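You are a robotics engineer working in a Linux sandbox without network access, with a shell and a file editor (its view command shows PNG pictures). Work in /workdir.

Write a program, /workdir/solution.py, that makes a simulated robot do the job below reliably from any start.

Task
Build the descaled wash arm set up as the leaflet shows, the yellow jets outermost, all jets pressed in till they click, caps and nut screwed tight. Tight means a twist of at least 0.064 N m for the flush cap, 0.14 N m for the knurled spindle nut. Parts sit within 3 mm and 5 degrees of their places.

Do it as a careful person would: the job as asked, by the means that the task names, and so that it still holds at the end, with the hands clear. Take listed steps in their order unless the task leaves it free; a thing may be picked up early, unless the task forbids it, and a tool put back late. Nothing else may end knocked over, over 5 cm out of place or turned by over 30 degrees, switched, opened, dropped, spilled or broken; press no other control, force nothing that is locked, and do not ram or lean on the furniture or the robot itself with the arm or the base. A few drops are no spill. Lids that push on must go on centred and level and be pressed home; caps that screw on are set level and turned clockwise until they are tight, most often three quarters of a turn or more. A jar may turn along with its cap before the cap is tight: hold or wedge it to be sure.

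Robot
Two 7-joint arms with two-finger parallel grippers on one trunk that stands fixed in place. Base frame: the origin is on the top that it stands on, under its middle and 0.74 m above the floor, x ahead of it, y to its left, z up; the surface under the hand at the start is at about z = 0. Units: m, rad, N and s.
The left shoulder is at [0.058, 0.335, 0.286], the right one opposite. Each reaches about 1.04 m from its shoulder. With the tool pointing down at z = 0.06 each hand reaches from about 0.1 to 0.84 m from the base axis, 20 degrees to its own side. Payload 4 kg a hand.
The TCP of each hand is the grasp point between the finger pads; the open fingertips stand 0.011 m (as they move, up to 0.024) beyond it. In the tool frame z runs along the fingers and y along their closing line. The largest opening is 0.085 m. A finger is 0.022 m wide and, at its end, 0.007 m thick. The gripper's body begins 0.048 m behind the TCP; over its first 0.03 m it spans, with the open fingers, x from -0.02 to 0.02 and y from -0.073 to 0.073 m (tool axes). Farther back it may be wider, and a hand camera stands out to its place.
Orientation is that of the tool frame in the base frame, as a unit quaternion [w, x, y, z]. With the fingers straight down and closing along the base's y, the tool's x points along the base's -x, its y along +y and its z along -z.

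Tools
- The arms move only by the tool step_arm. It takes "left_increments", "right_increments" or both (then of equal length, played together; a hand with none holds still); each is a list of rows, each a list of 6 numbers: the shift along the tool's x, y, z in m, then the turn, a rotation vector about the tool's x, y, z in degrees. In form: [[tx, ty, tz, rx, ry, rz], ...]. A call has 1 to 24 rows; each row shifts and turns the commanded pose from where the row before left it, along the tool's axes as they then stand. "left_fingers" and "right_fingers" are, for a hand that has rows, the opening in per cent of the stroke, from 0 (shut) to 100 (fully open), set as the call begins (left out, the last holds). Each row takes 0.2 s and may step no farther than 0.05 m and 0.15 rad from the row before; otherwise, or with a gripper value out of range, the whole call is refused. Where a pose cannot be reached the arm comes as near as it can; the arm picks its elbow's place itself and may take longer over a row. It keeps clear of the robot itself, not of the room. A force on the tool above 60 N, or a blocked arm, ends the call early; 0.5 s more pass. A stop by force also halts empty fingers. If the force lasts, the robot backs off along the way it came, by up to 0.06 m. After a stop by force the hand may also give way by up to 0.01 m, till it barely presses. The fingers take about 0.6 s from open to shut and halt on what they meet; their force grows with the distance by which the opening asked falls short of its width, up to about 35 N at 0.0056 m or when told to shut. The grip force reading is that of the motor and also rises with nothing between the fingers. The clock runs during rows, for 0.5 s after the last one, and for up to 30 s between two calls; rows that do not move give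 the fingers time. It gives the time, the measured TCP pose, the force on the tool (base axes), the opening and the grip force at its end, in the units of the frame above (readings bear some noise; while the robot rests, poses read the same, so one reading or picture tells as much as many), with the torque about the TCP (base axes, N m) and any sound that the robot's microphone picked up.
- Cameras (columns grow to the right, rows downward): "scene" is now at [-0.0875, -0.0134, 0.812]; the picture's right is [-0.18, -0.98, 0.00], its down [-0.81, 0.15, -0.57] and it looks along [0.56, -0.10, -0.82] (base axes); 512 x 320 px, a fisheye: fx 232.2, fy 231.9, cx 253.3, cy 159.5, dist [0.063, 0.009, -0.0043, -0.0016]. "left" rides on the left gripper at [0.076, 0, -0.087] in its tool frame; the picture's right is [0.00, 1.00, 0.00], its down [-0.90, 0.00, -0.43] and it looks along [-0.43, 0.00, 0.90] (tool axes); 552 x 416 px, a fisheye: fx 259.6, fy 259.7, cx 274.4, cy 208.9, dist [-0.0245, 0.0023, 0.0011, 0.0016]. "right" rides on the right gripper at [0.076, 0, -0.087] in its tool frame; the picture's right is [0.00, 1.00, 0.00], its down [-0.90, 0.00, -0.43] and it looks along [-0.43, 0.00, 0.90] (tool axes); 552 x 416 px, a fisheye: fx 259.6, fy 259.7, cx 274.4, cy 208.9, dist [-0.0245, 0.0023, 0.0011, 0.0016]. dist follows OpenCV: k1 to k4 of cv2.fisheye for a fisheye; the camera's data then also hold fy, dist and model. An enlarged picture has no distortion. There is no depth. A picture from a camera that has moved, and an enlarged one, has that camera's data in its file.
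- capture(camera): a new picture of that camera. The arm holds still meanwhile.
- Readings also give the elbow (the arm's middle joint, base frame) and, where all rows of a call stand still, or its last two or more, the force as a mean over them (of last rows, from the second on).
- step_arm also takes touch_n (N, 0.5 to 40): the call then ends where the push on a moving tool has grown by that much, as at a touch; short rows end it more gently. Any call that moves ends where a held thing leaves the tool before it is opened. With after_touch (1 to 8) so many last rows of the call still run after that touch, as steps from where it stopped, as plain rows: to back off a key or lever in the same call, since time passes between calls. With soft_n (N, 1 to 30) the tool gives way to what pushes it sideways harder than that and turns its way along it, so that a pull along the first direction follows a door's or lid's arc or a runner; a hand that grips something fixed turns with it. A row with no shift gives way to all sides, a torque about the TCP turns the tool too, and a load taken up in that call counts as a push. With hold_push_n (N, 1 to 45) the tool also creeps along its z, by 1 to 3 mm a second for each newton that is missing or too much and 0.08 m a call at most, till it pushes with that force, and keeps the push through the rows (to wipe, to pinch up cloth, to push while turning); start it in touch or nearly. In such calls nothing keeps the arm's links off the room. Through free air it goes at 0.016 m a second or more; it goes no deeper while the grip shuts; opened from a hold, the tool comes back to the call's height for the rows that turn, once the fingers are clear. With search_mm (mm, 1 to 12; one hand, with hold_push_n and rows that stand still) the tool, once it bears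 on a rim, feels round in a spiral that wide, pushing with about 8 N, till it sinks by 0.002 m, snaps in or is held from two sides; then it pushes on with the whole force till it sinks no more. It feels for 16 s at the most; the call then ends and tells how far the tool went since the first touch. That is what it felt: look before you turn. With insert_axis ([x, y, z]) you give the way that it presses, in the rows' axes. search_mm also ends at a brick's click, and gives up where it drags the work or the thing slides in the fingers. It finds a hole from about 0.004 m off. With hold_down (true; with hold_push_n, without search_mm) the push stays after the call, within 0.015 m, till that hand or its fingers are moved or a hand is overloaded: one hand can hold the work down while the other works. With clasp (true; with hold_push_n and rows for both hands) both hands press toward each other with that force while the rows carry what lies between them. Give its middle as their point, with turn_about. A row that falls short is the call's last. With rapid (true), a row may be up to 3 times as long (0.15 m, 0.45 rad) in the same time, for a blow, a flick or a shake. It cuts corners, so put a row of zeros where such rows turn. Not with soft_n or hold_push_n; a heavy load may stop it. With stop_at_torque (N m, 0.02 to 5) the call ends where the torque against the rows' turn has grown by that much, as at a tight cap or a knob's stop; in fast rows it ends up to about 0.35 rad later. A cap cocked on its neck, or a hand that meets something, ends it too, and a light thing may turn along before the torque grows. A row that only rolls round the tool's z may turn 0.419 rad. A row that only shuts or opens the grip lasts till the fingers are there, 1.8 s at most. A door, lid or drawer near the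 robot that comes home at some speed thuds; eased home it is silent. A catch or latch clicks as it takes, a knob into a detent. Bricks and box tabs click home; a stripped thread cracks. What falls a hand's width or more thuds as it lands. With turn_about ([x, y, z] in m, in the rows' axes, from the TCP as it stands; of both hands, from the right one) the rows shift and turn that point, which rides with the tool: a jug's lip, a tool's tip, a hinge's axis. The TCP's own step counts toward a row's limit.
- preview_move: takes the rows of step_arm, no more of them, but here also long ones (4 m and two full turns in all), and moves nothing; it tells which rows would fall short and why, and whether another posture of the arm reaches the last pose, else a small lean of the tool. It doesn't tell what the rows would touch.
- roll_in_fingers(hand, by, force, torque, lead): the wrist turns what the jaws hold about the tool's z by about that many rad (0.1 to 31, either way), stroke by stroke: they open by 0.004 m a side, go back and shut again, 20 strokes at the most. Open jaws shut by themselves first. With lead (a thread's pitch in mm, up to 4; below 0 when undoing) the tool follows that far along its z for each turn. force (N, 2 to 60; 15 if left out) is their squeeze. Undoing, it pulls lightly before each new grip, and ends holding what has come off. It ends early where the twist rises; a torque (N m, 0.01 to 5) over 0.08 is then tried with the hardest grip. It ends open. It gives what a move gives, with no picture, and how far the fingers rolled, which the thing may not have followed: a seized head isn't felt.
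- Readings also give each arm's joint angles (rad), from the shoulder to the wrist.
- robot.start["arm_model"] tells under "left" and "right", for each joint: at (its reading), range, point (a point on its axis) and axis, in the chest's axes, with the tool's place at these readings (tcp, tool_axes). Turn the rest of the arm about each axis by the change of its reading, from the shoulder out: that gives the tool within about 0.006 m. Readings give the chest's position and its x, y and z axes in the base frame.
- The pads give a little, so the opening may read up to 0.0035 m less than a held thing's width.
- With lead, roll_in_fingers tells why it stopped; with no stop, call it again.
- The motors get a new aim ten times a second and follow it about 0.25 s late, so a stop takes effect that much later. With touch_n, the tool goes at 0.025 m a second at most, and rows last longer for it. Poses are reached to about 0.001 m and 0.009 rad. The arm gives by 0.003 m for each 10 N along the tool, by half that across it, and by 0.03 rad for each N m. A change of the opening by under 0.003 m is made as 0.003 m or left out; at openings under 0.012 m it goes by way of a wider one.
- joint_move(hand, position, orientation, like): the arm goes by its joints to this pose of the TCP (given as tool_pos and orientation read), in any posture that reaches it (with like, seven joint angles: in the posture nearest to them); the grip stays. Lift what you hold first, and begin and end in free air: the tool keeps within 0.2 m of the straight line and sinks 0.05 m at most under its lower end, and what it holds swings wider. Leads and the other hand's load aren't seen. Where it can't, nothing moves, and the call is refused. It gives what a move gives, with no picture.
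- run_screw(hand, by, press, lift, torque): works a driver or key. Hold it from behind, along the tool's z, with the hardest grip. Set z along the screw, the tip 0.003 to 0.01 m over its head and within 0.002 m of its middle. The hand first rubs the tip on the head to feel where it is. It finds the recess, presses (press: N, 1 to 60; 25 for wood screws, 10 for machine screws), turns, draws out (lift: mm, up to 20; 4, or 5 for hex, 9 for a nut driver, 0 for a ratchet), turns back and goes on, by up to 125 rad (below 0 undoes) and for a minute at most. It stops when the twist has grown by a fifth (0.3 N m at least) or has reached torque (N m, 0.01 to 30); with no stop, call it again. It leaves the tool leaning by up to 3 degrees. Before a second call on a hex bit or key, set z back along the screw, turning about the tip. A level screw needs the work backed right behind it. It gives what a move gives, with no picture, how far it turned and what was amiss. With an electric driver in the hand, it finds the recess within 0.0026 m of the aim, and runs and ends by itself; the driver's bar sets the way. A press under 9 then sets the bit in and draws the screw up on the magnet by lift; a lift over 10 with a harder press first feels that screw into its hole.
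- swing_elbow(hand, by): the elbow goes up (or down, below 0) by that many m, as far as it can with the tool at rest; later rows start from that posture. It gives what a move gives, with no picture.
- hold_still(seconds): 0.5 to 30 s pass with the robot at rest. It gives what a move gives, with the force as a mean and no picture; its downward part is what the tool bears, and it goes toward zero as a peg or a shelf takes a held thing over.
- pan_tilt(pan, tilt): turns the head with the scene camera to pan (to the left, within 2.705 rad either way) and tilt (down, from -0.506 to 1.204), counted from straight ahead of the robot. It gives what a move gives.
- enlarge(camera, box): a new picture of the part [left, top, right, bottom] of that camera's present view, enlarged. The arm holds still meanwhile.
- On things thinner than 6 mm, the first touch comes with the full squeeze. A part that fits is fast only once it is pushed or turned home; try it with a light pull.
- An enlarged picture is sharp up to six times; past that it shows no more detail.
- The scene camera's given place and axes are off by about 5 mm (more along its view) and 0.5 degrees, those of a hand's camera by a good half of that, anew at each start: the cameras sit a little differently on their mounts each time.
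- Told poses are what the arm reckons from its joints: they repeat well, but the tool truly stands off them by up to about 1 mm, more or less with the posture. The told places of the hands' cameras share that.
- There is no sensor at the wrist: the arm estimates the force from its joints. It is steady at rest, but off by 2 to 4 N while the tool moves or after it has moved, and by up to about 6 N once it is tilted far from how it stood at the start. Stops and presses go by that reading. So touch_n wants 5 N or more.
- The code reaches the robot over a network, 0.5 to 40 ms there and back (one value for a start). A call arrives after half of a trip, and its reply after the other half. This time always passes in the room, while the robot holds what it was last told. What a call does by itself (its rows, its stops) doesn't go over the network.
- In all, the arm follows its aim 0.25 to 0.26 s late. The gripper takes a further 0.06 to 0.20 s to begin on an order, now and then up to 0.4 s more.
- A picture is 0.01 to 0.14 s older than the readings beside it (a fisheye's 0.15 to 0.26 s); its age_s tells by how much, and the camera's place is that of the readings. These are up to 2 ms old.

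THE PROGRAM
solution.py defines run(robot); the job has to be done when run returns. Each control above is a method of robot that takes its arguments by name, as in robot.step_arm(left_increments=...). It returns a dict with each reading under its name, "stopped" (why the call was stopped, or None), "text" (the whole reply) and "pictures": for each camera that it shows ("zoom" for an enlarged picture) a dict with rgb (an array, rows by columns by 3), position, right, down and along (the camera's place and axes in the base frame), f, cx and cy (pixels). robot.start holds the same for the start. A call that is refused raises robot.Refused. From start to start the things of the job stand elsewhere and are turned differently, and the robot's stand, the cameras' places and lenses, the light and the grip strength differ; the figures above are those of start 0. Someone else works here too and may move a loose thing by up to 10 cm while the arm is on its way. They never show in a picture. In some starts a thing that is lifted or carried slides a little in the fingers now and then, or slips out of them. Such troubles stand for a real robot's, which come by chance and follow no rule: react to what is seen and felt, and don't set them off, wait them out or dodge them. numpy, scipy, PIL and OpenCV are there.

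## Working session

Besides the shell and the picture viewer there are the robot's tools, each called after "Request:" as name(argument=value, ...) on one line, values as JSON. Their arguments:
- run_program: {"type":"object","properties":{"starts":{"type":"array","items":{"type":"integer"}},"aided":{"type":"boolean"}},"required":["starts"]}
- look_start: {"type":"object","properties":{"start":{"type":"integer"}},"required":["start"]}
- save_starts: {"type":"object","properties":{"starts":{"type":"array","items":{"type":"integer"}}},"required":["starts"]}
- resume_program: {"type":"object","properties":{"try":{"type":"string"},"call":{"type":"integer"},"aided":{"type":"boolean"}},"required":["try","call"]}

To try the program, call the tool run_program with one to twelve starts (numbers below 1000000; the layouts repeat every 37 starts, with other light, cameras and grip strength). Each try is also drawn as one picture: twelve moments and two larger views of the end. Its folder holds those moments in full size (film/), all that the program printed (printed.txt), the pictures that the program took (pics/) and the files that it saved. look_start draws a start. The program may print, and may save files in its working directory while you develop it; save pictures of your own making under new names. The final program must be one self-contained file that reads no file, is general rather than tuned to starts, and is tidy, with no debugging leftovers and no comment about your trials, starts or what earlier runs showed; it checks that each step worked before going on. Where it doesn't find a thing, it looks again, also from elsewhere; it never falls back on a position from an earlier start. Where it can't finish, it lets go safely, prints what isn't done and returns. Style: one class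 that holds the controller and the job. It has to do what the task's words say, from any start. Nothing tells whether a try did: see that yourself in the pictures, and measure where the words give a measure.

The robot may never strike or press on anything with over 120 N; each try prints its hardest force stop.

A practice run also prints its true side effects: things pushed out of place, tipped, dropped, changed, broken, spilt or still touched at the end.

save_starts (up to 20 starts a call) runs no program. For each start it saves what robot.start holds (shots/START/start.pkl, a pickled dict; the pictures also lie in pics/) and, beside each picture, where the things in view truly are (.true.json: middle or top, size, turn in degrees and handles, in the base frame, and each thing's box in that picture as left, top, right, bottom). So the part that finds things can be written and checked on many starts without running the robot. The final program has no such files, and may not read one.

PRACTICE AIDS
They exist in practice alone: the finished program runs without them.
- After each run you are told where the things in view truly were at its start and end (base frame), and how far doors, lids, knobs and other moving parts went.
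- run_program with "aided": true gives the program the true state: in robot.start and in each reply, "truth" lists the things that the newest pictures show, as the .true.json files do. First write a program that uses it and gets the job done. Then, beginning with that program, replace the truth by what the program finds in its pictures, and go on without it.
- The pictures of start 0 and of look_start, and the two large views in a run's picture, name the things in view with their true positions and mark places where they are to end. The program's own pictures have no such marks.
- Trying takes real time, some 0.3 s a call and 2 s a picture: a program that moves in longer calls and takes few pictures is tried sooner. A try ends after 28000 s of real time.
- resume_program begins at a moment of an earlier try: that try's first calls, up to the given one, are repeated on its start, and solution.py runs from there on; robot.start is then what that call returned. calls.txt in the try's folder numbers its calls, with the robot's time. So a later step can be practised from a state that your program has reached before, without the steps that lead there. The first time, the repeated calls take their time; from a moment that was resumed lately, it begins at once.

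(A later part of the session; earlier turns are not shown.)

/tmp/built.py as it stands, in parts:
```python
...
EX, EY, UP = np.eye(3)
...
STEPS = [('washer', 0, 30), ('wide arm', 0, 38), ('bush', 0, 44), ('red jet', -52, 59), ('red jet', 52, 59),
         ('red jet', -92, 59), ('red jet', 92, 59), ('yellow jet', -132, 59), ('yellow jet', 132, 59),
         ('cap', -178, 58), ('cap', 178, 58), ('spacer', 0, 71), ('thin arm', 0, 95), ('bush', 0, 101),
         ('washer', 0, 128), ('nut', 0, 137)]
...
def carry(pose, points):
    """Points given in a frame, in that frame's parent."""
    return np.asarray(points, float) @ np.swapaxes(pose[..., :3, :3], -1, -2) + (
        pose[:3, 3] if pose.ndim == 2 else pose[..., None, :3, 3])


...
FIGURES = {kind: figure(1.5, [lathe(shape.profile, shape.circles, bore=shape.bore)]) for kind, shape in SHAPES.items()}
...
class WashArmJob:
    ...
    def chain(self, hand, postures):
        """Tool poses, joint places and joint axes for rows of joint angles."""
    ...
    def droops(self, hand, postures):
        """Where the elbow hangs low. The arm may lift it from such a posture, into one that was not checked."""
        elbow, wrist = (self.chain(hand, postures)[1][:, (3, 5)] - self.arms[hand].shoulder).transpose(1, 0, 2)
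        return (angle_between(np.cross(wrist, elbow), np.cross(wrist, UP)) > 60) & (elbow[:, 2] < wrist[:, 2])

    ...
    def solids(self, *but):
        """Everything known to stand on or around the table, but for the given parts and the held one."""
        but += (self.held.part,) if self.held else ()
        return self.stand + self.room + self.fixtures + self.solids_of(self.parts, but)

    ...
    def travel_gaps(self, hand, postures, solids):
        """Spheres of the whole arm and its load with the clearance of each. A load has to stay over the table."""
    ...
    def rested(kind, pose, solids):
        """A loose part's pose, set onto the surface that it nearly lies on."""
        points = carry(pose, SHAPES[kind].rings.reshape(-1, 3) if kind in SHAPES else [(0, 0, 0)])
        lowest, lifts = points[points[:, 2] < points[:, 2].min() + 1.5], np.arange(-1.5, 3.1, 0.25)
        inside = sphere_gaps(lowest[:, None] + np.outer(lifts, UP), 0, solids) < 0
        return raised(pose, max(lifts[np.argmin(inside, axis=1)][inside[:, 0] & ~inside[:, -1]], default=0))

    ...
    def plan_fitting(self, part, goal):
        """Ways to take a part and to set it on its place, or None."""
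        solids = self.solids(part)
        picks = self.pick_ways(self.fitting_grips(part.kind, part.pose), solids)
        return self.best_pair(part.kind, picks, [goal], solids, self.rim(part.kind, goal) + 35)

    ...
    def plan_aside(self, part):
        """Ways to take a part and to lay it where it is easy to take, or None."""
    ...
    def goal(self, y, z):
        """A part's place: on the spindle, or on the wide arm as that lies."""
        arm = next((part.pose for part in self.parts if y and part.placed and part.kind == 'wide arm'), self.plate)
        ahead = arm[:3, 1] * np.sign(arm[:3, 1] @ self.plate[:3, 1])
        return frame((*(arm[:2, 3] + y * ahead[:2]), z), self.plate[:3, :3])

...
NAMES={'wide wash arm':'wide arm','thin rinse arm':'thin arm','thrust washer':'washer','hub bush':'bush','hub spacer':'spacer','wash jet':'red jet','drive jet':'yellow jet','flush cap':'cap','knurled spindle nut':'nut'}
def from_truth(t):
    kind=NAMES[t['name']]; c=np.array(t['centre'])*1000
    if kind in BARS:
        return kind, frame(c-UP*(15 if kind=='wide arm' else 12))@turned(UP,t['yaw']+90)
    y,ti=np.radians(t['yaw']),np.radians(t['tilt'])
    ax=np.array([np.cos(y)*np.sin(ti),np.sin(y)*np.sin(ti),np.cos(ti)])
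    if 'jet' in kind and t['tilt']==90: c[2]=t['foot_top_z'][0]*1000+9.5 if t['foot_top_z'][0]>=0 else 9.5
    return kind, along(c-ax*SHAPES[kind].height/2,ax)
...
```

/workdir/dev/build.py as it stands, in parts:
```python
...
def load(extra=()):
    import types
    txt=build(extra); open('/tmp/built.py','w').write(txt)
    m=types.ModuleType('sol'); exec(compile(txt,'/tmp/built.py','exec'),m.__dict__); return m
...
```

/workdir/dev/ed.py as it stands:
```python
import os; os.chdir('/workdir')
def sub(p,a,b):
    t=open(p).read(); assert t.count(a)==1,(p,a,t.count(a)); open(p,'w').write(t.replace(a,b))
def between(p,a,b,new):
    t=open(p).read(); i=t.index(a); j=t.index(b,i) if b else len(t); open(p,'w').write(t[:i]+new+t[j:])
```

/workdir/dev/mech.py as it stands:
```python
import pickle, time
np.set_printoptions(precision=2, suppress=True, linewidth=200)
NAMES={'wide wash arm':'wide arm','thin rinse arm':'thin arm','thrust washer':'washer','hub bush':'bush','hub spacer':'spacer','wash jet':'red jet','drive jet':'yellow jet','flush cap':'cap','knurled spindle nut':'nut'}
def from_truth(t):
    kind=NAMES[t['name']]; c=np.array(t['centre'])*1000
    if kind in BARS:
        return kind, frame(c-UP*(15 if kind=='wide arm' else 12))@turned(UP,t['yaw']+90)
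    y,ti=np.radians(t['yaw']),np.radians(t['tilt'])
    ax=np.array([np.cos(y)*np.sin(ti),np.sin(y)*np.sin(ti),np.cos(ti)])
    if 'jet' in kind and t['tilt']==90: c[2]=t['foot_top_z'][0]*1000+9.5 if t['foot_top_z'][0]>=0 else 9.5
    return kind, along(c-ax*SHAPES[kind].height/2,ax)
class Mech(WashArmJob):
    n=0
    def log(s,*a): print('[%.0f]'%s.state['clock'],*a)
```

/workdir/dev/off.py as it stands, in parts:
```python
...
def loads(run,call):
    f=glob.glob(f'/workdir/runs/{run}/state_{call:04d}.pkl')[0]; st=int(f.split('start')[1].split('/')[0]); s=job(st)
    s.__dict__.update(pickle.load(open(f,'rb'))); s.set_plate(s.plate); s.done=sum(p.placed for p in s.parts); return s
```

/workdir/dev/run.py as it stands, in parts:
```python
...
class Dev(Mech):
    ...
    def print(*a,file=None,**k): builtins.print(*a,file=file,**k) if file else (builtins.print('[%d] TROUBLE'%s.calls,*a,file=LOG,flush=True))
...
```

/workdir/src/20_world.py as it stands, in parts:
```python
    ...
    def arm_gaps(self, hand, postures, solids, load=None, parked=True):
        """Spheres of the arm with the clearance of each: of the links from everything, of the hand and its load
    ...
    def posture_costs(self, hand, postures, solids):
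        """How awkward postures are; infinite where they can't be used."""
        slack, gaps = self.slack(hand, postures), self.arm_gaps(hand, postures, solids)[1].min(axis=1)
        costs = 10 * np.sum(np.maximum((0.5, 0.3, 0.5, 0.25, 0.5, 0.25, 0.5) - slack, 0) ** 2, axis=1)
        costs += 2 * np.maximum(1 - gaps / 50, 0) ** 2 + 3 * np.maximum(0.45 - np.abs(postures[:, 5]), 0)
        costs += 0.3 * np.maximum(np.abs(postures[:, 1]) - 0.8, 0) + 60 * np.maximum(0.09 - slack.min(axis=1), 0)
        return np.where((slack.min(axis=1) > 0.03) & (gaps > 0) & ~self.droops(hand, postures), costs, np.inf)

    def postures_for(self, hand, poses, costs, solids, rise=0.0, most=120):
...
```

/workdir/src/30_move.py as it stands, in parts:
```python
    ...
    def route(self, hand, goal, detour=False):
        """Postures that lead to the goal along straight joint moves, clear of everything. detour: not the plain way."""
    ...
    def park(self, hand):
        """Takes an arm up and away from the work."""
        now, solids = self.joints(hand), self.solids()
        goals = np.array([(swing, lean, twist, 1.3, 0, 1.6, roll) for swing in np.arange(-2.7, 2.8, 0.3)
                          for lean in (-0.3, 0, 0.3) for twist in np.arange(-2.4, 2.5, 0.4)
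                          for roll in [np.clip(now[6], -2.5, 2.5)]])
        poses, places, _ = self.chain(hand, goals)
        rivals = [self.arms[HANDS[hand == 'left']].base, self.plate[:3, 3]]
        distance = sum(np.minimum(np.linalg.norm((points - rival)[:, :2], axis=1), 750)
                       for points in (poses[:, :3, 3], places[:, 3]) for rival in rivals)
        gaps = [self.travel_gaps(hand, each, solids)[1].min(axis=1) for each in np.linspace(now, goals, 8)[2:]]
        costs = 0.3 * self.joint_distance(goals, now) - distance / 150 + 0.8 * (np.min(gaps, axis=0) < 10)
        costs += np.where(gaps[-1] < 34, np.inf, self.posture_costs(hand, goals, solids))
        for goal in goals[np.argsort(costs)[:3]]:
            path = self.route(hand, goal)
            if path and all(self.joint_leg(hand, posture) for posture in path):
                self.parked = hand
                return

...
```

```bash
cd /workdir; sed -i 's/for goal in goals\[np.argsort(costs)\[:3\]\]:/for goal in goals[np.argsort(costs)[:16:5]]:/' src/30_move.py; grep -E "^(8[67][0-9]|88[0-9]|89[0-9]|90[0-9]) " runs/037_start50/legs.txt | cut -c1-200; awk '{n=$1; gsub(/[\[\]]/,"",n); if (n+0>=886 && n+0<=945) print}' runs/037_start50/log.txt | cut -c1-200; cat > /tmp/b3.py <<'EOF'
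from off import *
s=loads('037_start50',859); s.state=dict(s.state); s.state['right_joint angles']=[-1.466, 0.298, 0.047, 1.304, -0.012, 1.597, -0.194]
part=[p for p in s.parts if p.kind=='yellow jet' and not p.placed][0]; goal=s.goal(132,59)
s.state['left_joint angles']=[1.7,.5,.6,1.5,-.7,1.5,-1.1]
a,b=s.plan_fitting(part,goal); print(a.hand,a.posture,b.posture,a.cost,b.cost, s.plate[:3,3])
s.state['left_joint angles']=list(a.posture); s.state['left_finger_gap']=.019
s.held=Record(hand='left',part=part,grip=a.grip.hold,width=19)
for q in (a.posture,b.posture):
    T,P,_=s.chain('left',q[None]); g=s.travel_gaps('left',q[None],s.solids())[1][0]; print(T[0,:3,3],T[0,:3,2],P[0,3],P[0,5],g.min(),g.argmin(),len(g))
for k in range(4):
    t0=time.time(); p=s.route('left',b.posture); print(p and len(p),time.time()-t0)
EOF
./pp /tmp/b3.py
```

```text
860 left False True [1.649, 0.737, 0.702, 1.457, -0.703, 1.464, -2.52] [1.654, 0.68, 0.722, 1.382, -0.668, 1.571, -2.58] [1.648, 0.679, 0.712, 1.381, -0.665, 1.569, -2.583]
861 left False True [1.648, 0.679, 0.712, 1.381, -0.665, 1.569, -2.583] [2.208, 0.072, 0.949, 0.875, -0.627, 1.26, -1.479] [2.079, 0.068, 0.787, 0.869, -0.59, 1.251, -1.501]
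862 left False True [2.079, 0.068, 0.787, 0.869, -0.59, 1.251, -1.501] [2.761, -0.536, 1.177, 0.367, -0.587, 0.949, -0.377] [2.772, -0.541, 1.143, 0.361, -0.536, 0.948, -0.391]
863 left False True [2.772, -0.541, 1.143, 0.361, -0.536, 0.948, -0.391] [2.838, 0.161, 0.51, 0.466, 0.162, 0.518, -0.654] [2.833, 0.157, 0.483, 0.48, 0.201, 0.504, -0.677]
864 left False True [2.833, 0.157, 0.483, 0.48, 0.201, 0.504, -0.677] [2.915, 0.858, -0.157, 0.565, 0.91, 0.088, -0.931] [2.923, 0.857, -0.126, 0.571, 0.925, 0.075, -0.969]
865 left False True [2.923, 0.857, -0.126, 0.571, 0.925, 0.075, -0.969] [2.729, 0.956, 0.384, 1.1, 0.441, 0.524, 0.192] [2.723, 0.953, 0.37, 1.107, 0.471, 0.518, 0.168]
866 left False True [2.723, 0.953, 0.37, 1.107, 0.471, 0.518, 0.168] [2.542, 1.053, 0.926, 1.635, -0.027, 0.96, 1.315] [2.515, 1.026, 0.866, 1.637, 0.042, 0.956, 1.253]
877 left True True [2.545, 0.836, 0.941, 1.56, 0.127, 1.169, 1.335] [2.536, 1.078, 0.914, 1.64, -0.045, 0.947, 1.3] [2.508, 1.052, 0.853, 1.637, 0.024, 0.946, 1.237]
890 left False True [2.499, 1.044, 0.84, 1.641, 0.038, 0.941, 1.227] [2.488, 1.009, 0.741, 1.53, 0.103, 1.087, -0.18] [2.492, 1.012, 0.75, 1.532, 0.093, 1.084, -0.168]
891 left False True [2.492, 1.012, 0.75, 1.532, 0.093, 1.084, -0.168] [2.477, 0.975, 0.641, 1.419, 0.169, 1.233, -1.588] [2.477, 0.976, 0.637, 1.419, 0.173, 1.234, -1.588]
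894 left False True [2.477, 0.974, 0.637, 1.419, 0.173, 1.234, -1.588] [2.692, 0.745, 0.918, 0.851, -0.562, 1.58, -1.329] [2.674, 0.733, 0.857, 0.848, -0.517, 1.569, -1.351]
895 left False True [2.674, 0.733, 0.857, 0.848, -0.517, 1.569, -1.351] [2.906, 0.517, 1.198, 0.282, -1.298, 1.927, -1.071] [2.876, 0.511, 1.079, 0.257, -1.211, 1.92, -1.091]
896 left False True [2.876, 0.511, 1.079, 0.257, -1.211, 1.92, -1.091] [2.823, 0.393, 1.039, 0.219, -1.092, 1.012, -0.715] [2.824, 0.391, 1.045, 0.222, -1.096, 1.014, -0.712]
897 left False True [2.824, 0.391, 1.045, 0.222, -1.096, 1.014, -0.712] [2.74, 0.269, 0.88, 0.156, -0.886, 0.097, -0.358] [2.759, 0.267, 0.923, 0.169, -0.995, 0.094, -0.278]
898 left False True [2.759, 0.267, 0.923, 0.169, -0.995, 0.094, -0.278] [2.521, 0.025, 1.38, 0.206, -0.202, 0.763, -0.959] [2.457, 0.024, 1.302, 0.209, -0.19, 0.759, -0.962]
899 left False True [2.457, 0.024, 1.302, 0.209, -0.19, 0.759, -0.962] [2.302, -0.218, 1.88, 0.256, 0.482, 1.429, -1.559] [2.278, -0.216, 1.862, 0.269, 0.471, 1.419, -1.56]
900 left False True [2.278, -0.216, 1.862, 0.269, 0.471, 1.419, -1.56] [1.983, 0.288, 1.306, 0.875, -0.139, 1.426, -2.01] [1.96, 0.284, 1.271, 0.866, -0.122, 1.433, -2.019]
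901 left False True [1.96, 0.284, 1.271, 0.866, -0.122, 1.433, -2.019] [1.664, 0.795, 0.733, 1.493, -0.759, 1.424, -2.46] [1.651, 0.784, 0.702, 1.492, -0.735, 1.408, -2.475]
905 left False True [1.655, 0.74, 0.712, 1.454, -0.705, 1.468, -2.515] [0.913, -0.464, -0.24, 1.867, -0.159, 1.742, -2.641] [0.967, -0.459, -0.216, 1.866, -0.15, 1.738, -2.677]
906 left False True [0.967, -0.459, -0.216, 1.866, -0.15, 1.738, -2.677] [0.758, -0.547, -1.378, 1.588, -0.214, 1.77, -2.433] [0.752, -0.552, -1.375, 1.588, -0.218, 1.773, -2.423]
907 left False True [0.752, -0.552, -1.375, 1.588, -0.218, 1.773, -2.423] [0.602, -0.63, -2.516, 1.309, -0.27, 1.798, -2.224] [0.649, -0.653, -2.419, 1.306, -0.311, 1.819, -2.176]
908 left False True [0.649, -0.653, -2.419, 1.306, -0.311, 1.819, -2.176] [0.9, -0.3, -2.4, 1.3, 0.0, 1.6, -2.5] [0.93, -0.305, -2.354, 1.3, -0.012, 1.6, -2.492]
909 right False True [-1.466, 0.297, 0.049, 1.304, -0.012, 1.597, -0.194] [-0.068, 0.234, 0.033, 1.655, 0.377, 1.71, 0.308] [-0.084, 0.232, 0.01, 1.658, 0.382, 1.71, 0.304]
[886 1547]    lower to 8.5 left 1.2 (-127.0 -160.6 9.7|-1.00 -0.01 -0.00 y-86.96) F [-0.5  1.3  6. ] 
[903 1591] measure yellow jet True sup 0.79 v[116, 117] (-126.8 -169.6 8.6|-1.00 -0.01 0.00 y-75.90) TRUE (-139.6 -156.2 9.5|0.00 -1.00 0.00 y-89.89)[-0.002, 0.021]
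[904 1593] === STEP yellow jet (0.3 132.7 59.0|0.00 0.00 1.00 y0.00) cpu 112
[904 1593] take yellow jet right (45, 0) open 35.0 cost 1.9 (-126.8 -169.6 8.6|-1.00 -0.01 0.00 y-75.90)
[923 1636]    hover fit 0.82 [118] [ 0.17 -0.    0.17] gap 18.5
[932 1660]    grip sup 0.82 v[119] 1 moved [-0.2  -0.42 -0.85] [-0.05 -0.19 -0.05] (35.5 141.5 94.3|-0.00 0.01 1.00 y15.31) TRUE (35.9 142.1 94.0|0.00 0.00 1.00 y0.11)[0.094, 0.12]
[935 1662]    base 0.73 (0.4 0.2 37.9|0.00 0.00 1.00 y0.03) spin (0.4 132.2 58.9|0.00 0.00 1.00 y15.11)
[936 1664]    lower to 73.0 left -0.4 (0.3 131.3 72.6|0.00 -0.00 1.00 y15.03) F [-5.  -2.5  0.1] 
[940 1669]    lower to 62.0 left -0.2 (0.8 131.8 61.9|-0.00 -0.00 1.00 y15.28) F [-2.7 -1.6 -0.2] 
[941 1670]    lower to 58.0 left 2.1 (0.9 132.1 60.1|0.00 0.00 1.00 y15.28) F [-2.5 -1.7  3.5] 
left [ 2.54  1.05  0.93  1.63 -0.03  0.96  1.31] [ 1.06  1.05  1.31  2.06 -0.78  1.8  -2.6 ] 1.8332574683516645 0.6667873911033313 [209.86  29.97   0.  ]
[  53.4 -133.7   91.4] [ 0.7  -0.01 -0.71] [-239.    115.76  489.57] [-164.55 -132.19  311.14] 35.0 0 109
[226.88 167.1  131.28] [-0.68 -0.18 -0.71] [250.    15.09 491.13] [438.13 223.91 350.22] 27.301203079386664 89 109
None 1.1244850158691406
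None 0.7963120937347412
None 0.8971397876739502
None 1.0022897720336914
```

```bash
cd /workdir; cat > /tmp/e.py <<'EOF'
from ed import *
sub('src/20_world.py',"""        slack, gaps = self.slack(hand, postures), self.arm_gaps(hand, postures, solids)[1].min(axis=1)
""","""        centres, gaps = self.arm_gaps(hand, postures, solids)
        slack, gaps = self.slack(hand, postures), gaps.min(axis=1)
        round_mast = ((centres[..., 0] < -60) & (centres[..., 1] * self.arms[hand].base[1] < 0)).any(axis=1)
""")
sub('src/20_world.py',"""        return np.where((slack.min(axis=1) > 0.03) & (gaps > 0) & ~self.droops(hand, postures), costs, np.inf)
""","""        usable = (slack.min(axis=1) > 0.03) & (gaps > 0) & ~self.droops(hand, postures)
        return np.where(usable, costs + 4 * round_mast, np.inf)
""")
EOF
./pp /tmp/e.py; ./pp /tmp/b3.py; cat > /tmp/c.py <<'EOF'
from off import *
import re
from multiprocessing import Pool
import types
old=types.ModuleType('old'); txt=''.join(open(f).read() for f in sorted(glob.glob('/workdir/dev/src_037/[0-9]*.py')))+open('/workdir/dev/mech.py').read(); exec(txt,old.__dict__)
def one(f):
    run,call=f.split('/')[-2],int(f[-8:-4]); s=loads(run,call)
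    if s.done>15: return None
    o=old.Mech(Record(start=s.state)); o.__dict__.update(s.__dict__)
    kind,y,z=STEPS[s.done]; r=[]
    for j in (o,s):
        ok=False
        for p in [p for p in j.parts if p.kind==kind and not p.placed]:
            if j is s: p.pose=s.rested(kind,p.pose,s.solids(p))
            w=j.plan_fitting(p,j.goal(y,z)) or j.plan_aside(p)
            if w: ok=True; break
        r.append(ok)
    return (run,call,kind,*r)
F=[f for f in sorted(glob.glob('/workdir/runs/037_*/state_*.pkl')) if int(f.split('start')[1].split('/')[0]) in (39,48,50,51,56,59)]
with Pool(2) as P: R=[r for r in P.map(one,F,1) if r]
print(len(R),'old ok',sum(r[3] for r in R),'new ok',sum(r[4] for r in R)); [print(r) for r in R if not(r[3] and r[4])]
EOF
time ./pp /tmp/c.py
```

```text
right [ 2.37  0.65 -0.06  2.35  0.66  0.92  0.09] [ 0.97  1.12 -0.    0.83 -0.49  1.81  2.47] 1.9168842535142931 0.6784489801340681 [209.86  29.97   0.  ]
[ 54.1  133.52  91.93] [ 0.7   0.01 -0.71] [-117.22  149.65  621.89] [-164.01  131.64  311.5 ] 35.0 0 109
[ 227.67 -167.29  131.68] [-0.68  0.18 -0.71] [279.92  20.47 467.96] [ 439.17 -223.84  350.45] 32.68916276199623 89 109
2 0.5909225940704346
3 0.5302002429962158
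4 0.19266438484191895
4 0.1828768253326416
109 old ok 108 new ok 109
('037_start48', 1082, 'washer', False, True)
real	0m57.606s
user	1m51.988s
sys	0m1.102s
```

```bash
cd /workdir; cat > /tmp/d.py <<'EOF'
from off import *
import os
E={}
for d in sorted(glob.glob('/workdir/runs/03[37]_*')):
    run=d.split('/')[-1]; st=run.split('start')[1]
    if not os.path.exists('/workdir/shots/'+st): continue
    s=loads(run,min(int(f[-8:-4]) for f in glob.glob(d+'/state_*.pkl')))
    T=json.load(open(f'/workdir/shots/{st}/pics/000_scene.true.json')); T=T if isinstance(T,list) else T.get('things',T)
    for p in s.parts:
        c=[from_truth(t)[1] for t in T if NAMES.get(t['name'])==p.kind]
        mid=lambda q:carry(q,FIGURES[p.kind].height/2*UP)
        c=[q for q in c if np.linalg.norm(mid(q)-mid(p.pose))<8]
        if c: E.setdefault(p.kind,[]).append((mid(p.pose)[2]-mid(c[0])[2],mid(s.rested(p.kind,p.pose,s.solids(p)))[2]-mid(c[0])[2]))
for k,v in E.items(): print(k,len(v),np.percentile(np.array(v),[0,10,50,90,100],axis=0).T.round(1).tolist())
EOF
./pp /tmp/d.py
```

```text
wide arm 18 [[-0.7, -0.1, 0.1, 0.4, 0.8], [-0.7, -0.1, 0.1, 0.4, 0.8]]
thin arm 18 [[-1.1, -0.6, -0.2, 0.3, 0.4], [-1.1, -0.6, -0.2, 0.3, 0.4]]
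yellow jet 36 [[-1.3, -0.9, -0.1, 0.6, 1.1], [0.0, 0.0, 0.2, 0.4, 1.6]]
red jet 72 [[-1.8, -0.7, -0.0, 0.7, 4.6], [0.0, 0.1, 0.2, 0.6, 4.7]]
spacer 18 [[-1.1, -0.5, -0.0, 0.4, 0.6], [0.2, 0.2, 0.3, 0.7, 0.9]]
bush 36 [[-2.2, -1.5, -0.8, -0.3, 1.3], [-0.5, -0.4, -0.3, 0.3, 1.7]]
cap 36 [[-0.8, -0.7, -0.2, 0.2, 0.6], [0.1, 0.1, 0.2, 0.8, 0.8]]
washer 36 [[-1.6, -0.6, 0.1, 0.8, 1.1], [-0.0, 0.3, 0.5, 0.9, 1.1]]
nut 18 [[-2.6, -1.0, -0.4, 0.4, 2.0], [-0.2, 0.2, 0.4, 0.8, 2.0]]
```

```bash
cd /workdir; cat src/40_pic.py src/42_fit.py; python3 dev/build.py; awk 'length>120' solution.py | wc -l; python3 /tmp/unused.py; grep -n -i -E "truth|pickle|open\(|start [0-9]|debug|trial" solution.py
```

```text
    # ---- Pictures

    def picture(self, camera, shot, depth=np.inf):
        """A camera's picture with its lens, its told pose and a mask of where the robot does not hide the view
        up to a depth."""
        left, _, right = np.linalg.svd(np.column_stack([shot['right'], shot['down'], shot['along']]))
        view = Record(camera=camera, rgb=np.ascontiguousarray(shot['rgb']),
                      told=frame(np.multiply(shot['position'], 1000) - self.offsets[camera], left @ right),
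                      focus=np.array([shot['f'], shot.get('fy', shot['f'])]), middle=np.array([shot['cx'], shot['cy']]),
                      lens=shot['dist'] if shot.get('model') == 'fisheye' else None)
        spheres = [(*place, 22) for place in np.linspace(*MAST, 30)] + [(0, 0, 20, 52), (30, 0, 95, 45)]
        for hand in HANDS:
            for start, end, radius in self.capsules(hand)[:3 if hand == camera else None]:
                spheres += [(*place, radius) for place in np.linspace(start, end, 8)]
            spheres += [(*self.arms[hand].base[:2], height, 52) for height in (15, 60, 110)]
        if camera in HANDS:
            own = np.vstack(hand_spheres(self.opening(camera)))
            own = own[(own[:, 0] < 30) & (own[:, 2] > -100)]
            spheres += list(np.column_stack([carry(self.tool(camera), own[:, :3]), own[:, 3]]))
        view.free, view.slopes = np.ones(view.rgb.shape[:2], np.uint8), {}
        spheres = np.array(spheres)
        self.mask(view, spheres[np.linalg.norm(spheres[:, :3] - view.told[:3, 3], axis=1) - spheres[:, 3] < depth])
        return view

    def eye(self, view):
        return view.told @ self.mounts[view.camera]

    def project(self, view, points, eye=None):
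        """Pixels of points; those behind the camera fall far outside of the picture."""
        local = carry(np.linalg.inv(self.eye(view) if eye is None else eye), points)
        if view.lens is None:
            return view.middle + view.focus * local[..., :2] / np.maximum(local[..., 2:], 1.0)
        spread = np.maximum(np.linalg.norm(local[..., :2], axis=-1, keepdims=True), 1e-9)
        angle = np.minimum(np.arctan2(spread, local[..., 2:]), 1.6)
        bent = angle * np.polyval(np.append(view.lens[::-1], 1), angle ** 2)
        return view.middle + view.focus * local[..., :2] * bent / spread

    def mask(self, view, spheres):
        eye = self.eye(view)
        rays = spheres[:, :3] - eye[:3, 3]
        across = unit(np.cross(rays, eye[:3, 0] + 0.01))
        upright = unit(np.cross(rays, across))
        turn = np.linspace(0, 2 * np.pi, 12, endpoint=False)[:, None, None]
        rims = spheres[:, :3] + 1.08 * spheres[:, 3:] * (across * np.cos(turn) + upright * np.sin(turn))
        ahead = rays @ eye[:3, 2] > np.maximum(0.2 * np.linalg.norm(rays, axis=1), spheres[:, 3])
        for rim in np.swapaxes(self.project(view, rims[:, ahead]), 0, 1):
            cv2.fillConvexPoly(view.free, np.clip(rim, -3000, 3000).round().astype(np.int32), 0)

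    @staticmethod
    def sample(image, pixels):
        pixels = np.clip(pixels, -9, 9999).astype(np.float32)
        return cv2.remap(image, pixels[..., 0], pixels[..., 1], cv2.INTER_LINEAR)

    def from_above(self, view, grid):
        """The picture's colours at a grid of points, and where these are in view."""
        pixels = self.project(view, grid)
        seen = self.sample(view.free.astype(np.float32), pixels) > 0.99
        return self.sample(view.rgb.astype(np.float32), pixels), seen

    @staticmethod
    def match_outline(evidence, grid, pitch, paint, reach, yaws):
        """Best pose on the grid for a template; paint gives its weights at x and y of its own frame."""
        steps = np.arange(-(reach // pitch), reach // pitch + 1) * pitch
        rows, columns = np.meshgrid(steps, steps, indexing='ij')
        basis = frame(axes=np.column_stack([unit(grid[1, 0] - grid[0, 0]), unit(grid[0, 1] - grid[0, 0]), UP]))
        best = (-np.inf, None)
        for yaw in yaws:
            cos, sin = math.cos(math.radians(yaw)), math.sin(math.radians(yaw))
            weights = paint(cos * rows + sin * columns, cos * columns - sin * rows).astype(np.float32)
            scores = cv2.filter2D(evidence.astype(np.float32), -1, weights, borderType=cv2.BORDER_CONSTANT)
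            spot = np.unravel_index(np.argmax(scores), scores.shape)
            score = scores[spot] / weights[weights > 0].sum()
            if score > best[0]:
                best = (score, frame(grid[spot] * (1, 1, 0)) @ basis @ turned(UP, yaw))
        return best

    def find_plate(self, views):
        """The plate's rough pose: a dark strip with a bright collar in its middle."""
        pitch = 4.0
        grid = table_grid(np.eye(4), (50, 750), (-600, 800), pitch, 10)
        evidence, weight = 0.0, 0.0
        for view in views:
            colours, seen = self.from_above(view, grid)
            if seen.mean() > 0.05:
                table = np.percentile(colours[seen], 70, axis=0)
                dark = np.clip((0.62 - (colours / table).max(axis=2)) / 0.1, -1, 1)
                evidence, weight = evidence + dark * seen, weight + seen

        def paint(x, y):
            outside = np.maximum(np.abs(x) - 35, np.abs(y) - 200)
            return np.select([np.hypot(x, y) < 22, outside < 0, outside < 20], [-1.0, 1.0, -0.6 - (np.abs(y) > 200)])
        evidence = evidence / np.maximum(weight, 1) + 0.6 * (weight > 0)
        return self.match_outline(evidence, grid, pitch, paint, 230, np.arange(-75, 76, 1.5))

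    # ---- Fitting figures to the edges in pictures

    @staticmethod
    def slopes(colours, blur):
        """Colour gradients along the columns and the rows."""
        smooth = cv2.GaussianBlur(colours.astype(np.float32), (0, 0), blur)
        return [cv2.Sobel(smooth, -1, *order, scale=1 / 8) for order in ((1, 0), (0, 1))]

    def seek_edges(self, view, eye, points, directions, span):
        """For points of a figure's edges: the edge's normal in the picture, how many mm off along it a real edge
        lies, how distinct that is (-1 where the point is out of view), and the size of a pixel there."""
        pixels = self.project(view, points, eye)
        normals = unit(self.project(view, points + 0.1 * directions, eye) - pixels)[:, ::-1] * (1, -1)
        scale = np.maximum((points - eye[:3, 3]) @ eye[:3, 2], 1) / view.focus[0]
        coarse = 2 ** int(np.clip(math.log2(span / np.median(scale) / 3), 0, 2))
        if coarse not in view.slopes:
            view.slopes[coarse] = [slope * coarse ** 0.7 for slope in self.slopes(view.rgb, 1.1 * coarse)]
        reach = np.clip(span / np.median(scale) / coarse, 1.5, 30)
        steps = np.arange(-math.ceil(reach) - 1, math.ceil(reach) + 2)
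        places = pixels[:, None] + normals[:, None] * steps[:, None] * coarse
        right, down = (self.sample(slope, places) for slope in view.slopes[coarse])
        cos, sin = normals.T[:, :, None, None]
        strength = np.linalg.norm(right * cos + down * sin, axis=2)
        clean = np.maximum(strength - 1.5 * np.linalg.norm(right * sin - down * cos, axis=2), 0)[:, 1:-1]
        before, here, after = strength[:, :-2], strength[:, 1:-1], strength[:, 2:]
        peaks = (here > before) & (here >= after)
        offsets = steps[1:-1] + peaks * 0.5 * (after - before) / np.maximum(2 * here - before - after, 1e-6)
        distinct = peaks * clean ** 2 / (clean ** 2 + 2.25)
        best = np.arange(len(points)), np.argmax(
            distinct * (1 + clean) ** 0.3 * np.exp(-(offsets / reach) ** 2), axis=1)
        seen = (self.sample(view.free, places[:, [0, -1]]) > 0).all(axis=1)
        return normals, offsets[best] * coarse * scale, np.where(seen, distinct[best], -1), scale

    def fit(self, kind, pose, views, freedom, span=2.0, axes=np.eye(3), mount=0.0, solids=()):
        """Moves a figure until its edges lie on those in the pictures. Gives its pose, the share of its edges that
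        are found, and the camera's mount. freedom: how far the pose may be off along and about the axes, in mm and
        degrees; span: how far off edges are sought at first; mount: how far the camera may sit off its place;
        solids: what may hide edges."""
        thing, pivot = FIGURES[kind], frame(carry(pose, 10 * UP), axes)
        play = np.concatenate([freedom, mount * np.array([0.5, 0.5, 1, 0.08, 0.08, 0.08]), [0.5, 0.5] * len(views)])
        values, start, moved = np.zeros(len(play)), np.linalg.inv(pivot) @ pose, np.eye(4)
        for span in np.geomspace(span, 0.5, 3 + round(4 * math.log(span / 0.5))):
            normal, pull, shares = np.eye(len(play)), -values / np.maximum(play, 1e-9), []
            for k, view in enumerate(views):
                own = slice(12 + 2 * k, 14 + 2 * k)
                eye = self.eye(view) @ moved @ frame((*values[own], 0))
                points, directions = visible_edges(thing, carry(np.linalg.inv(pose), eye[:3, 3]))
                points = carry(pose, points)
                free = ~self.hidden(eye[:3, 3], points, solids, 0.0)
                if not free.any():
                    shares.append(0.0)
                    continue
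                points, directions = points[free], directions[free] @ pose[:3, :3].T
                normals, offsets, distinct, scale = self.seek_edges(view, eye, points, directions, span)
                local = carry(np.linalg.inv(eye), points)
                push = np.column_stack([normals, -np.sum(normals * local[:, :2], axis=1) / local[:, 2]])
                shift, rows = push @ eye[:3, :3].T @ axes, np.zeros((len(points), len(play)))
                rows[:, :12] = np.hstack([shift, np.radians(np.cross(carry(np.linalg.inv(pivot), points), shift)),
                                          -push, -np.radians(np.cross(local, push))])
                rows[:, own] = -normals
                rows *= play
                distinct = np.maximum(distinct, 0) / max(np.sum(distinct >= 0), 40)
                weights = 200 * distinct / (1 + (offsets / (0.7 * np.maximum(span, scale))) ** 2) ** 2
                normal, pull = normal + rows.T @ (rows * weights[:, None]), pull + rows.T @ (weights * offsets)
                shares.append(distinct @ np.exp(-(offsets / np.maximum(0.5, 0.8 * scale)) ** 2))
            values += play * np.linalg.solve(normal, pull)
            pose = pivot @ frame(values[:3]) @ turned(values[3:6], 1) @ start
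            moved = frame(values[6:9]) @ turned(values[9:12], 1)
        return Record(kind=kind, pose=pose, support=np.mean(shares), mount=self.mounts[views[0].camera] @ moved)

    # ---- Recognising round parts

    @staticmethod
    def likeness(kind, colours):
        """How well colours suit a kind of thing, from 0 to 1."""
        red, green, blue = np.moveaxis(colours, -1, 0) / (colours.max(axis=-1) + 12)
        hues = {'red': (red - np.maximum(green, blue) - 0.3) / 0.15, 'blue': (blue - red - 0.3) / 0.15,
                'yellow': np.minimum(np.minimum(red, green) - blue - 0.28, red - green + 0.1) / 0.12,
                'green': (green - np.maximum(red, blue) - 0.14) / 0.12}
        if kind in HUES:
            return np.clip(hues[HUES[kind]], 0, 1)
        shade = {'cap': (125 - colours.max(axis=-1)) / 60, 'washer': (colours.min(axis=-1) - 60) / 40,
                 'nut': (colours.max(axis=-1) - 40) / 40}[kind]
        if kind == 'nut':
            hues['blue'] = np.minimum(hues['blue'], 0.5)
        return np.clip(np.minimum(shade, 1 - np.max(list(hues.values()), axis=0)), 0, 1)

    def edge_field(self, colours, seen):
        """Direction of the edges as a complex number of twice their normal's angle, as large as they are distinct."""
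        right, down = self.slopes(colours, 0.8)
        slope = down + 1j * right
        parts = np.dstack([(slope ** 2).sum(axis=2).real, (slope ** 2).sum(axis=2).imag, (abs(slope) ** 2).sum(axis=2)])
        real, imaginary, size = cv2.GaussianBlur(parts, (0, 0), 0.6).transpose(2, 0, 1)
        size += 0.25 * cv2.dilate(size, np.ones((5, 5), np.uint8))
        return (real + 1j * imaginary) / (size + 2.25) * cv2.erode(seen.astype(np.uint8), np.ones((5, 5), np.uint8))

    @staticmethod
    def template(kind, pose, eye, flat, margin):
        """How a round part looks from a place, as three layers of weights for the edge field's two parts and for the
        colour. flat: from places to cells; margin: the number of cells on each side of the middle."""
        layers = np.zeros((3, 2 * margin + 1, 2 * margin + 1), np.float32)
        points, directions = visible_edges(FIGURES[kind], carry(np.linalg.inv(pose), eye))
        runs = directions @ pose[:3, :3].T @ flat @ (1, 1j)
        wanted = -runs ** 2 / (abs(runs) + 1e-6) / (abs(runs).sum() + 15)
        cells = tuple((carry(pose, points) @ flat).round().astype(int).T + margin)
        np.add.at(layers[0], cells, wanted.real)
        np.add.at(layers[1], cells, wanted.imag)
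        rings = (carry(pose, SHAPES[kind].rings) @ flat).round().astype(np.int32)[..., ::-1] + margin
        for pair in zip(rings, rings[1:]):
            cv2.fillConvexPoly(layers[2], cv2.convexHull(np.vstack(pair)), 1)
        halo = cv2.dilate(layers[2], np.ones((9, 9), np.uint8)) - layers[2]
        layers[2] = 0.6 * layers[2] / layers[2].sum() - 0.6 * (kind in HUES) * halo / halo.sum()
        return np.dstack(layers)

    def guesses(self, kind, views, centre, reach=13.0, pitch=0.8):
        """The poses near a place in which a round part best explains the pictures."""
        shape, half, margin = SHAPES[kind], round((reach + 8) / pitch), round(26 / pitch)
        poses = TILTS[TILTS[:, 2, 2] > (-0.01 if shape.symmetric else -2)] @ frame(-shape.height / 2 * UP)
        sight = unit(self.eye(views[0])[:3, 3] - centre)
        steps = np.arange(-reach, reach + 0.1, pitch)
        shifts = np.array(list(itertools.product(steps, steps, np.arange(-12, 19, 1.5 * pitch))))
        shifts = shifts[:, :2] @ along(centre, sight)[:3, :2].T + shifts[:, 2:] * sight
        feet = np.array([self.foot_level(kind, pose) for pose in poses])[:, None] + centre[2] + shifts[:, 2]
        scores = 0.03 * np.minimum(feet + 1, 0)
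        extent = (-half - margin - 0.25) * pitch, (half + margin + 0.3) * pitch
        for view in views:
            eye = self.eye(view)[:3, 3]
            plane = along(centre, eye - centre)
            colours, seen = self.from_above(view, table_grid(plane, extent, extent, pitch / 2, 0))
            colours, seen = cv2.resize(colours, None, fx=0.5, fy=0.5, interpolation=cv2.INTER_AREA), seen[::2, ::2]
            field, flat = self.edge_field(colours, seen), plane[:3, :2] / pitch
            layers = np.dstack([field.real, field.imag, np.where(seen, self.likeness(kind, colours), 0.5)])
            maps = [cv2.matchTemplate(layers.astype(np.float32), self.template(kind, pose, eye - centre, flat, margin),
                                      cv2.TM_CCORR) for pose in poses]
            rows, columns = np.clip((shifts @ flat).round().astype(int) + half, 0, 2 * half).T
            scores += np.array(maps)[:, rows, columns] / len(views)
        best, found = scores.max(axis=1), []
        for _ in range(6):
            k = np.argmax(best)
            found.append(frame(centre + shifts[np.argmax(scores[k])]) @ poses[k])
            best[angle_between(poses[:, :3, 2], poses[k, :3, 2]) < 22] = -np.inf
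        return found
0
unused func __init__
kw indexing 750
kw key 1129
kw key 1146
kw key 1403
kw touch_n 1513
kw hold_push_n 1626
kw search_mm 1626
kw insert_axis 1626
kw key 1657
kw keepdims 95
kw endpoint 282
kw position 616
kw orientation 617
kw like 617
kw keepdims 719
kw endpoint 729
kw borderType 756
kw key 823
kw default 1112
kw key 1122
kw key 1139
kw key 1215
kw touch_n 1476
kw by 1699
kw torque 1700
kw lead 1700
kw key 1771
kw key 1827
kw hold_push_n 1870
kw stop_at_torque 1870
kw indexing 130
kw fx 972
kw fy 972
kw interpolation 972
kw dtype 998
kw key 1178
kw key 1253
kw key 1257
kw key 1554
kw endpoint 213
kw indices 570
kw return_predecessors 570
kw axis1 1373
kw axis2 1373
kw key 1457
kw return_index 521
kw initial 524
kw keepdims 368
```

```bash
cd /workdir; cp solution.py dev/final_candidate.py; ./mk; tail -1 solution.py; rm -rf runs/030_* runs/02[3-9]_* 2>/dev/null; df -h . | tail -1
```

```text
RESUME=None
/dev/vda        252G   12G   71G  14% /
```

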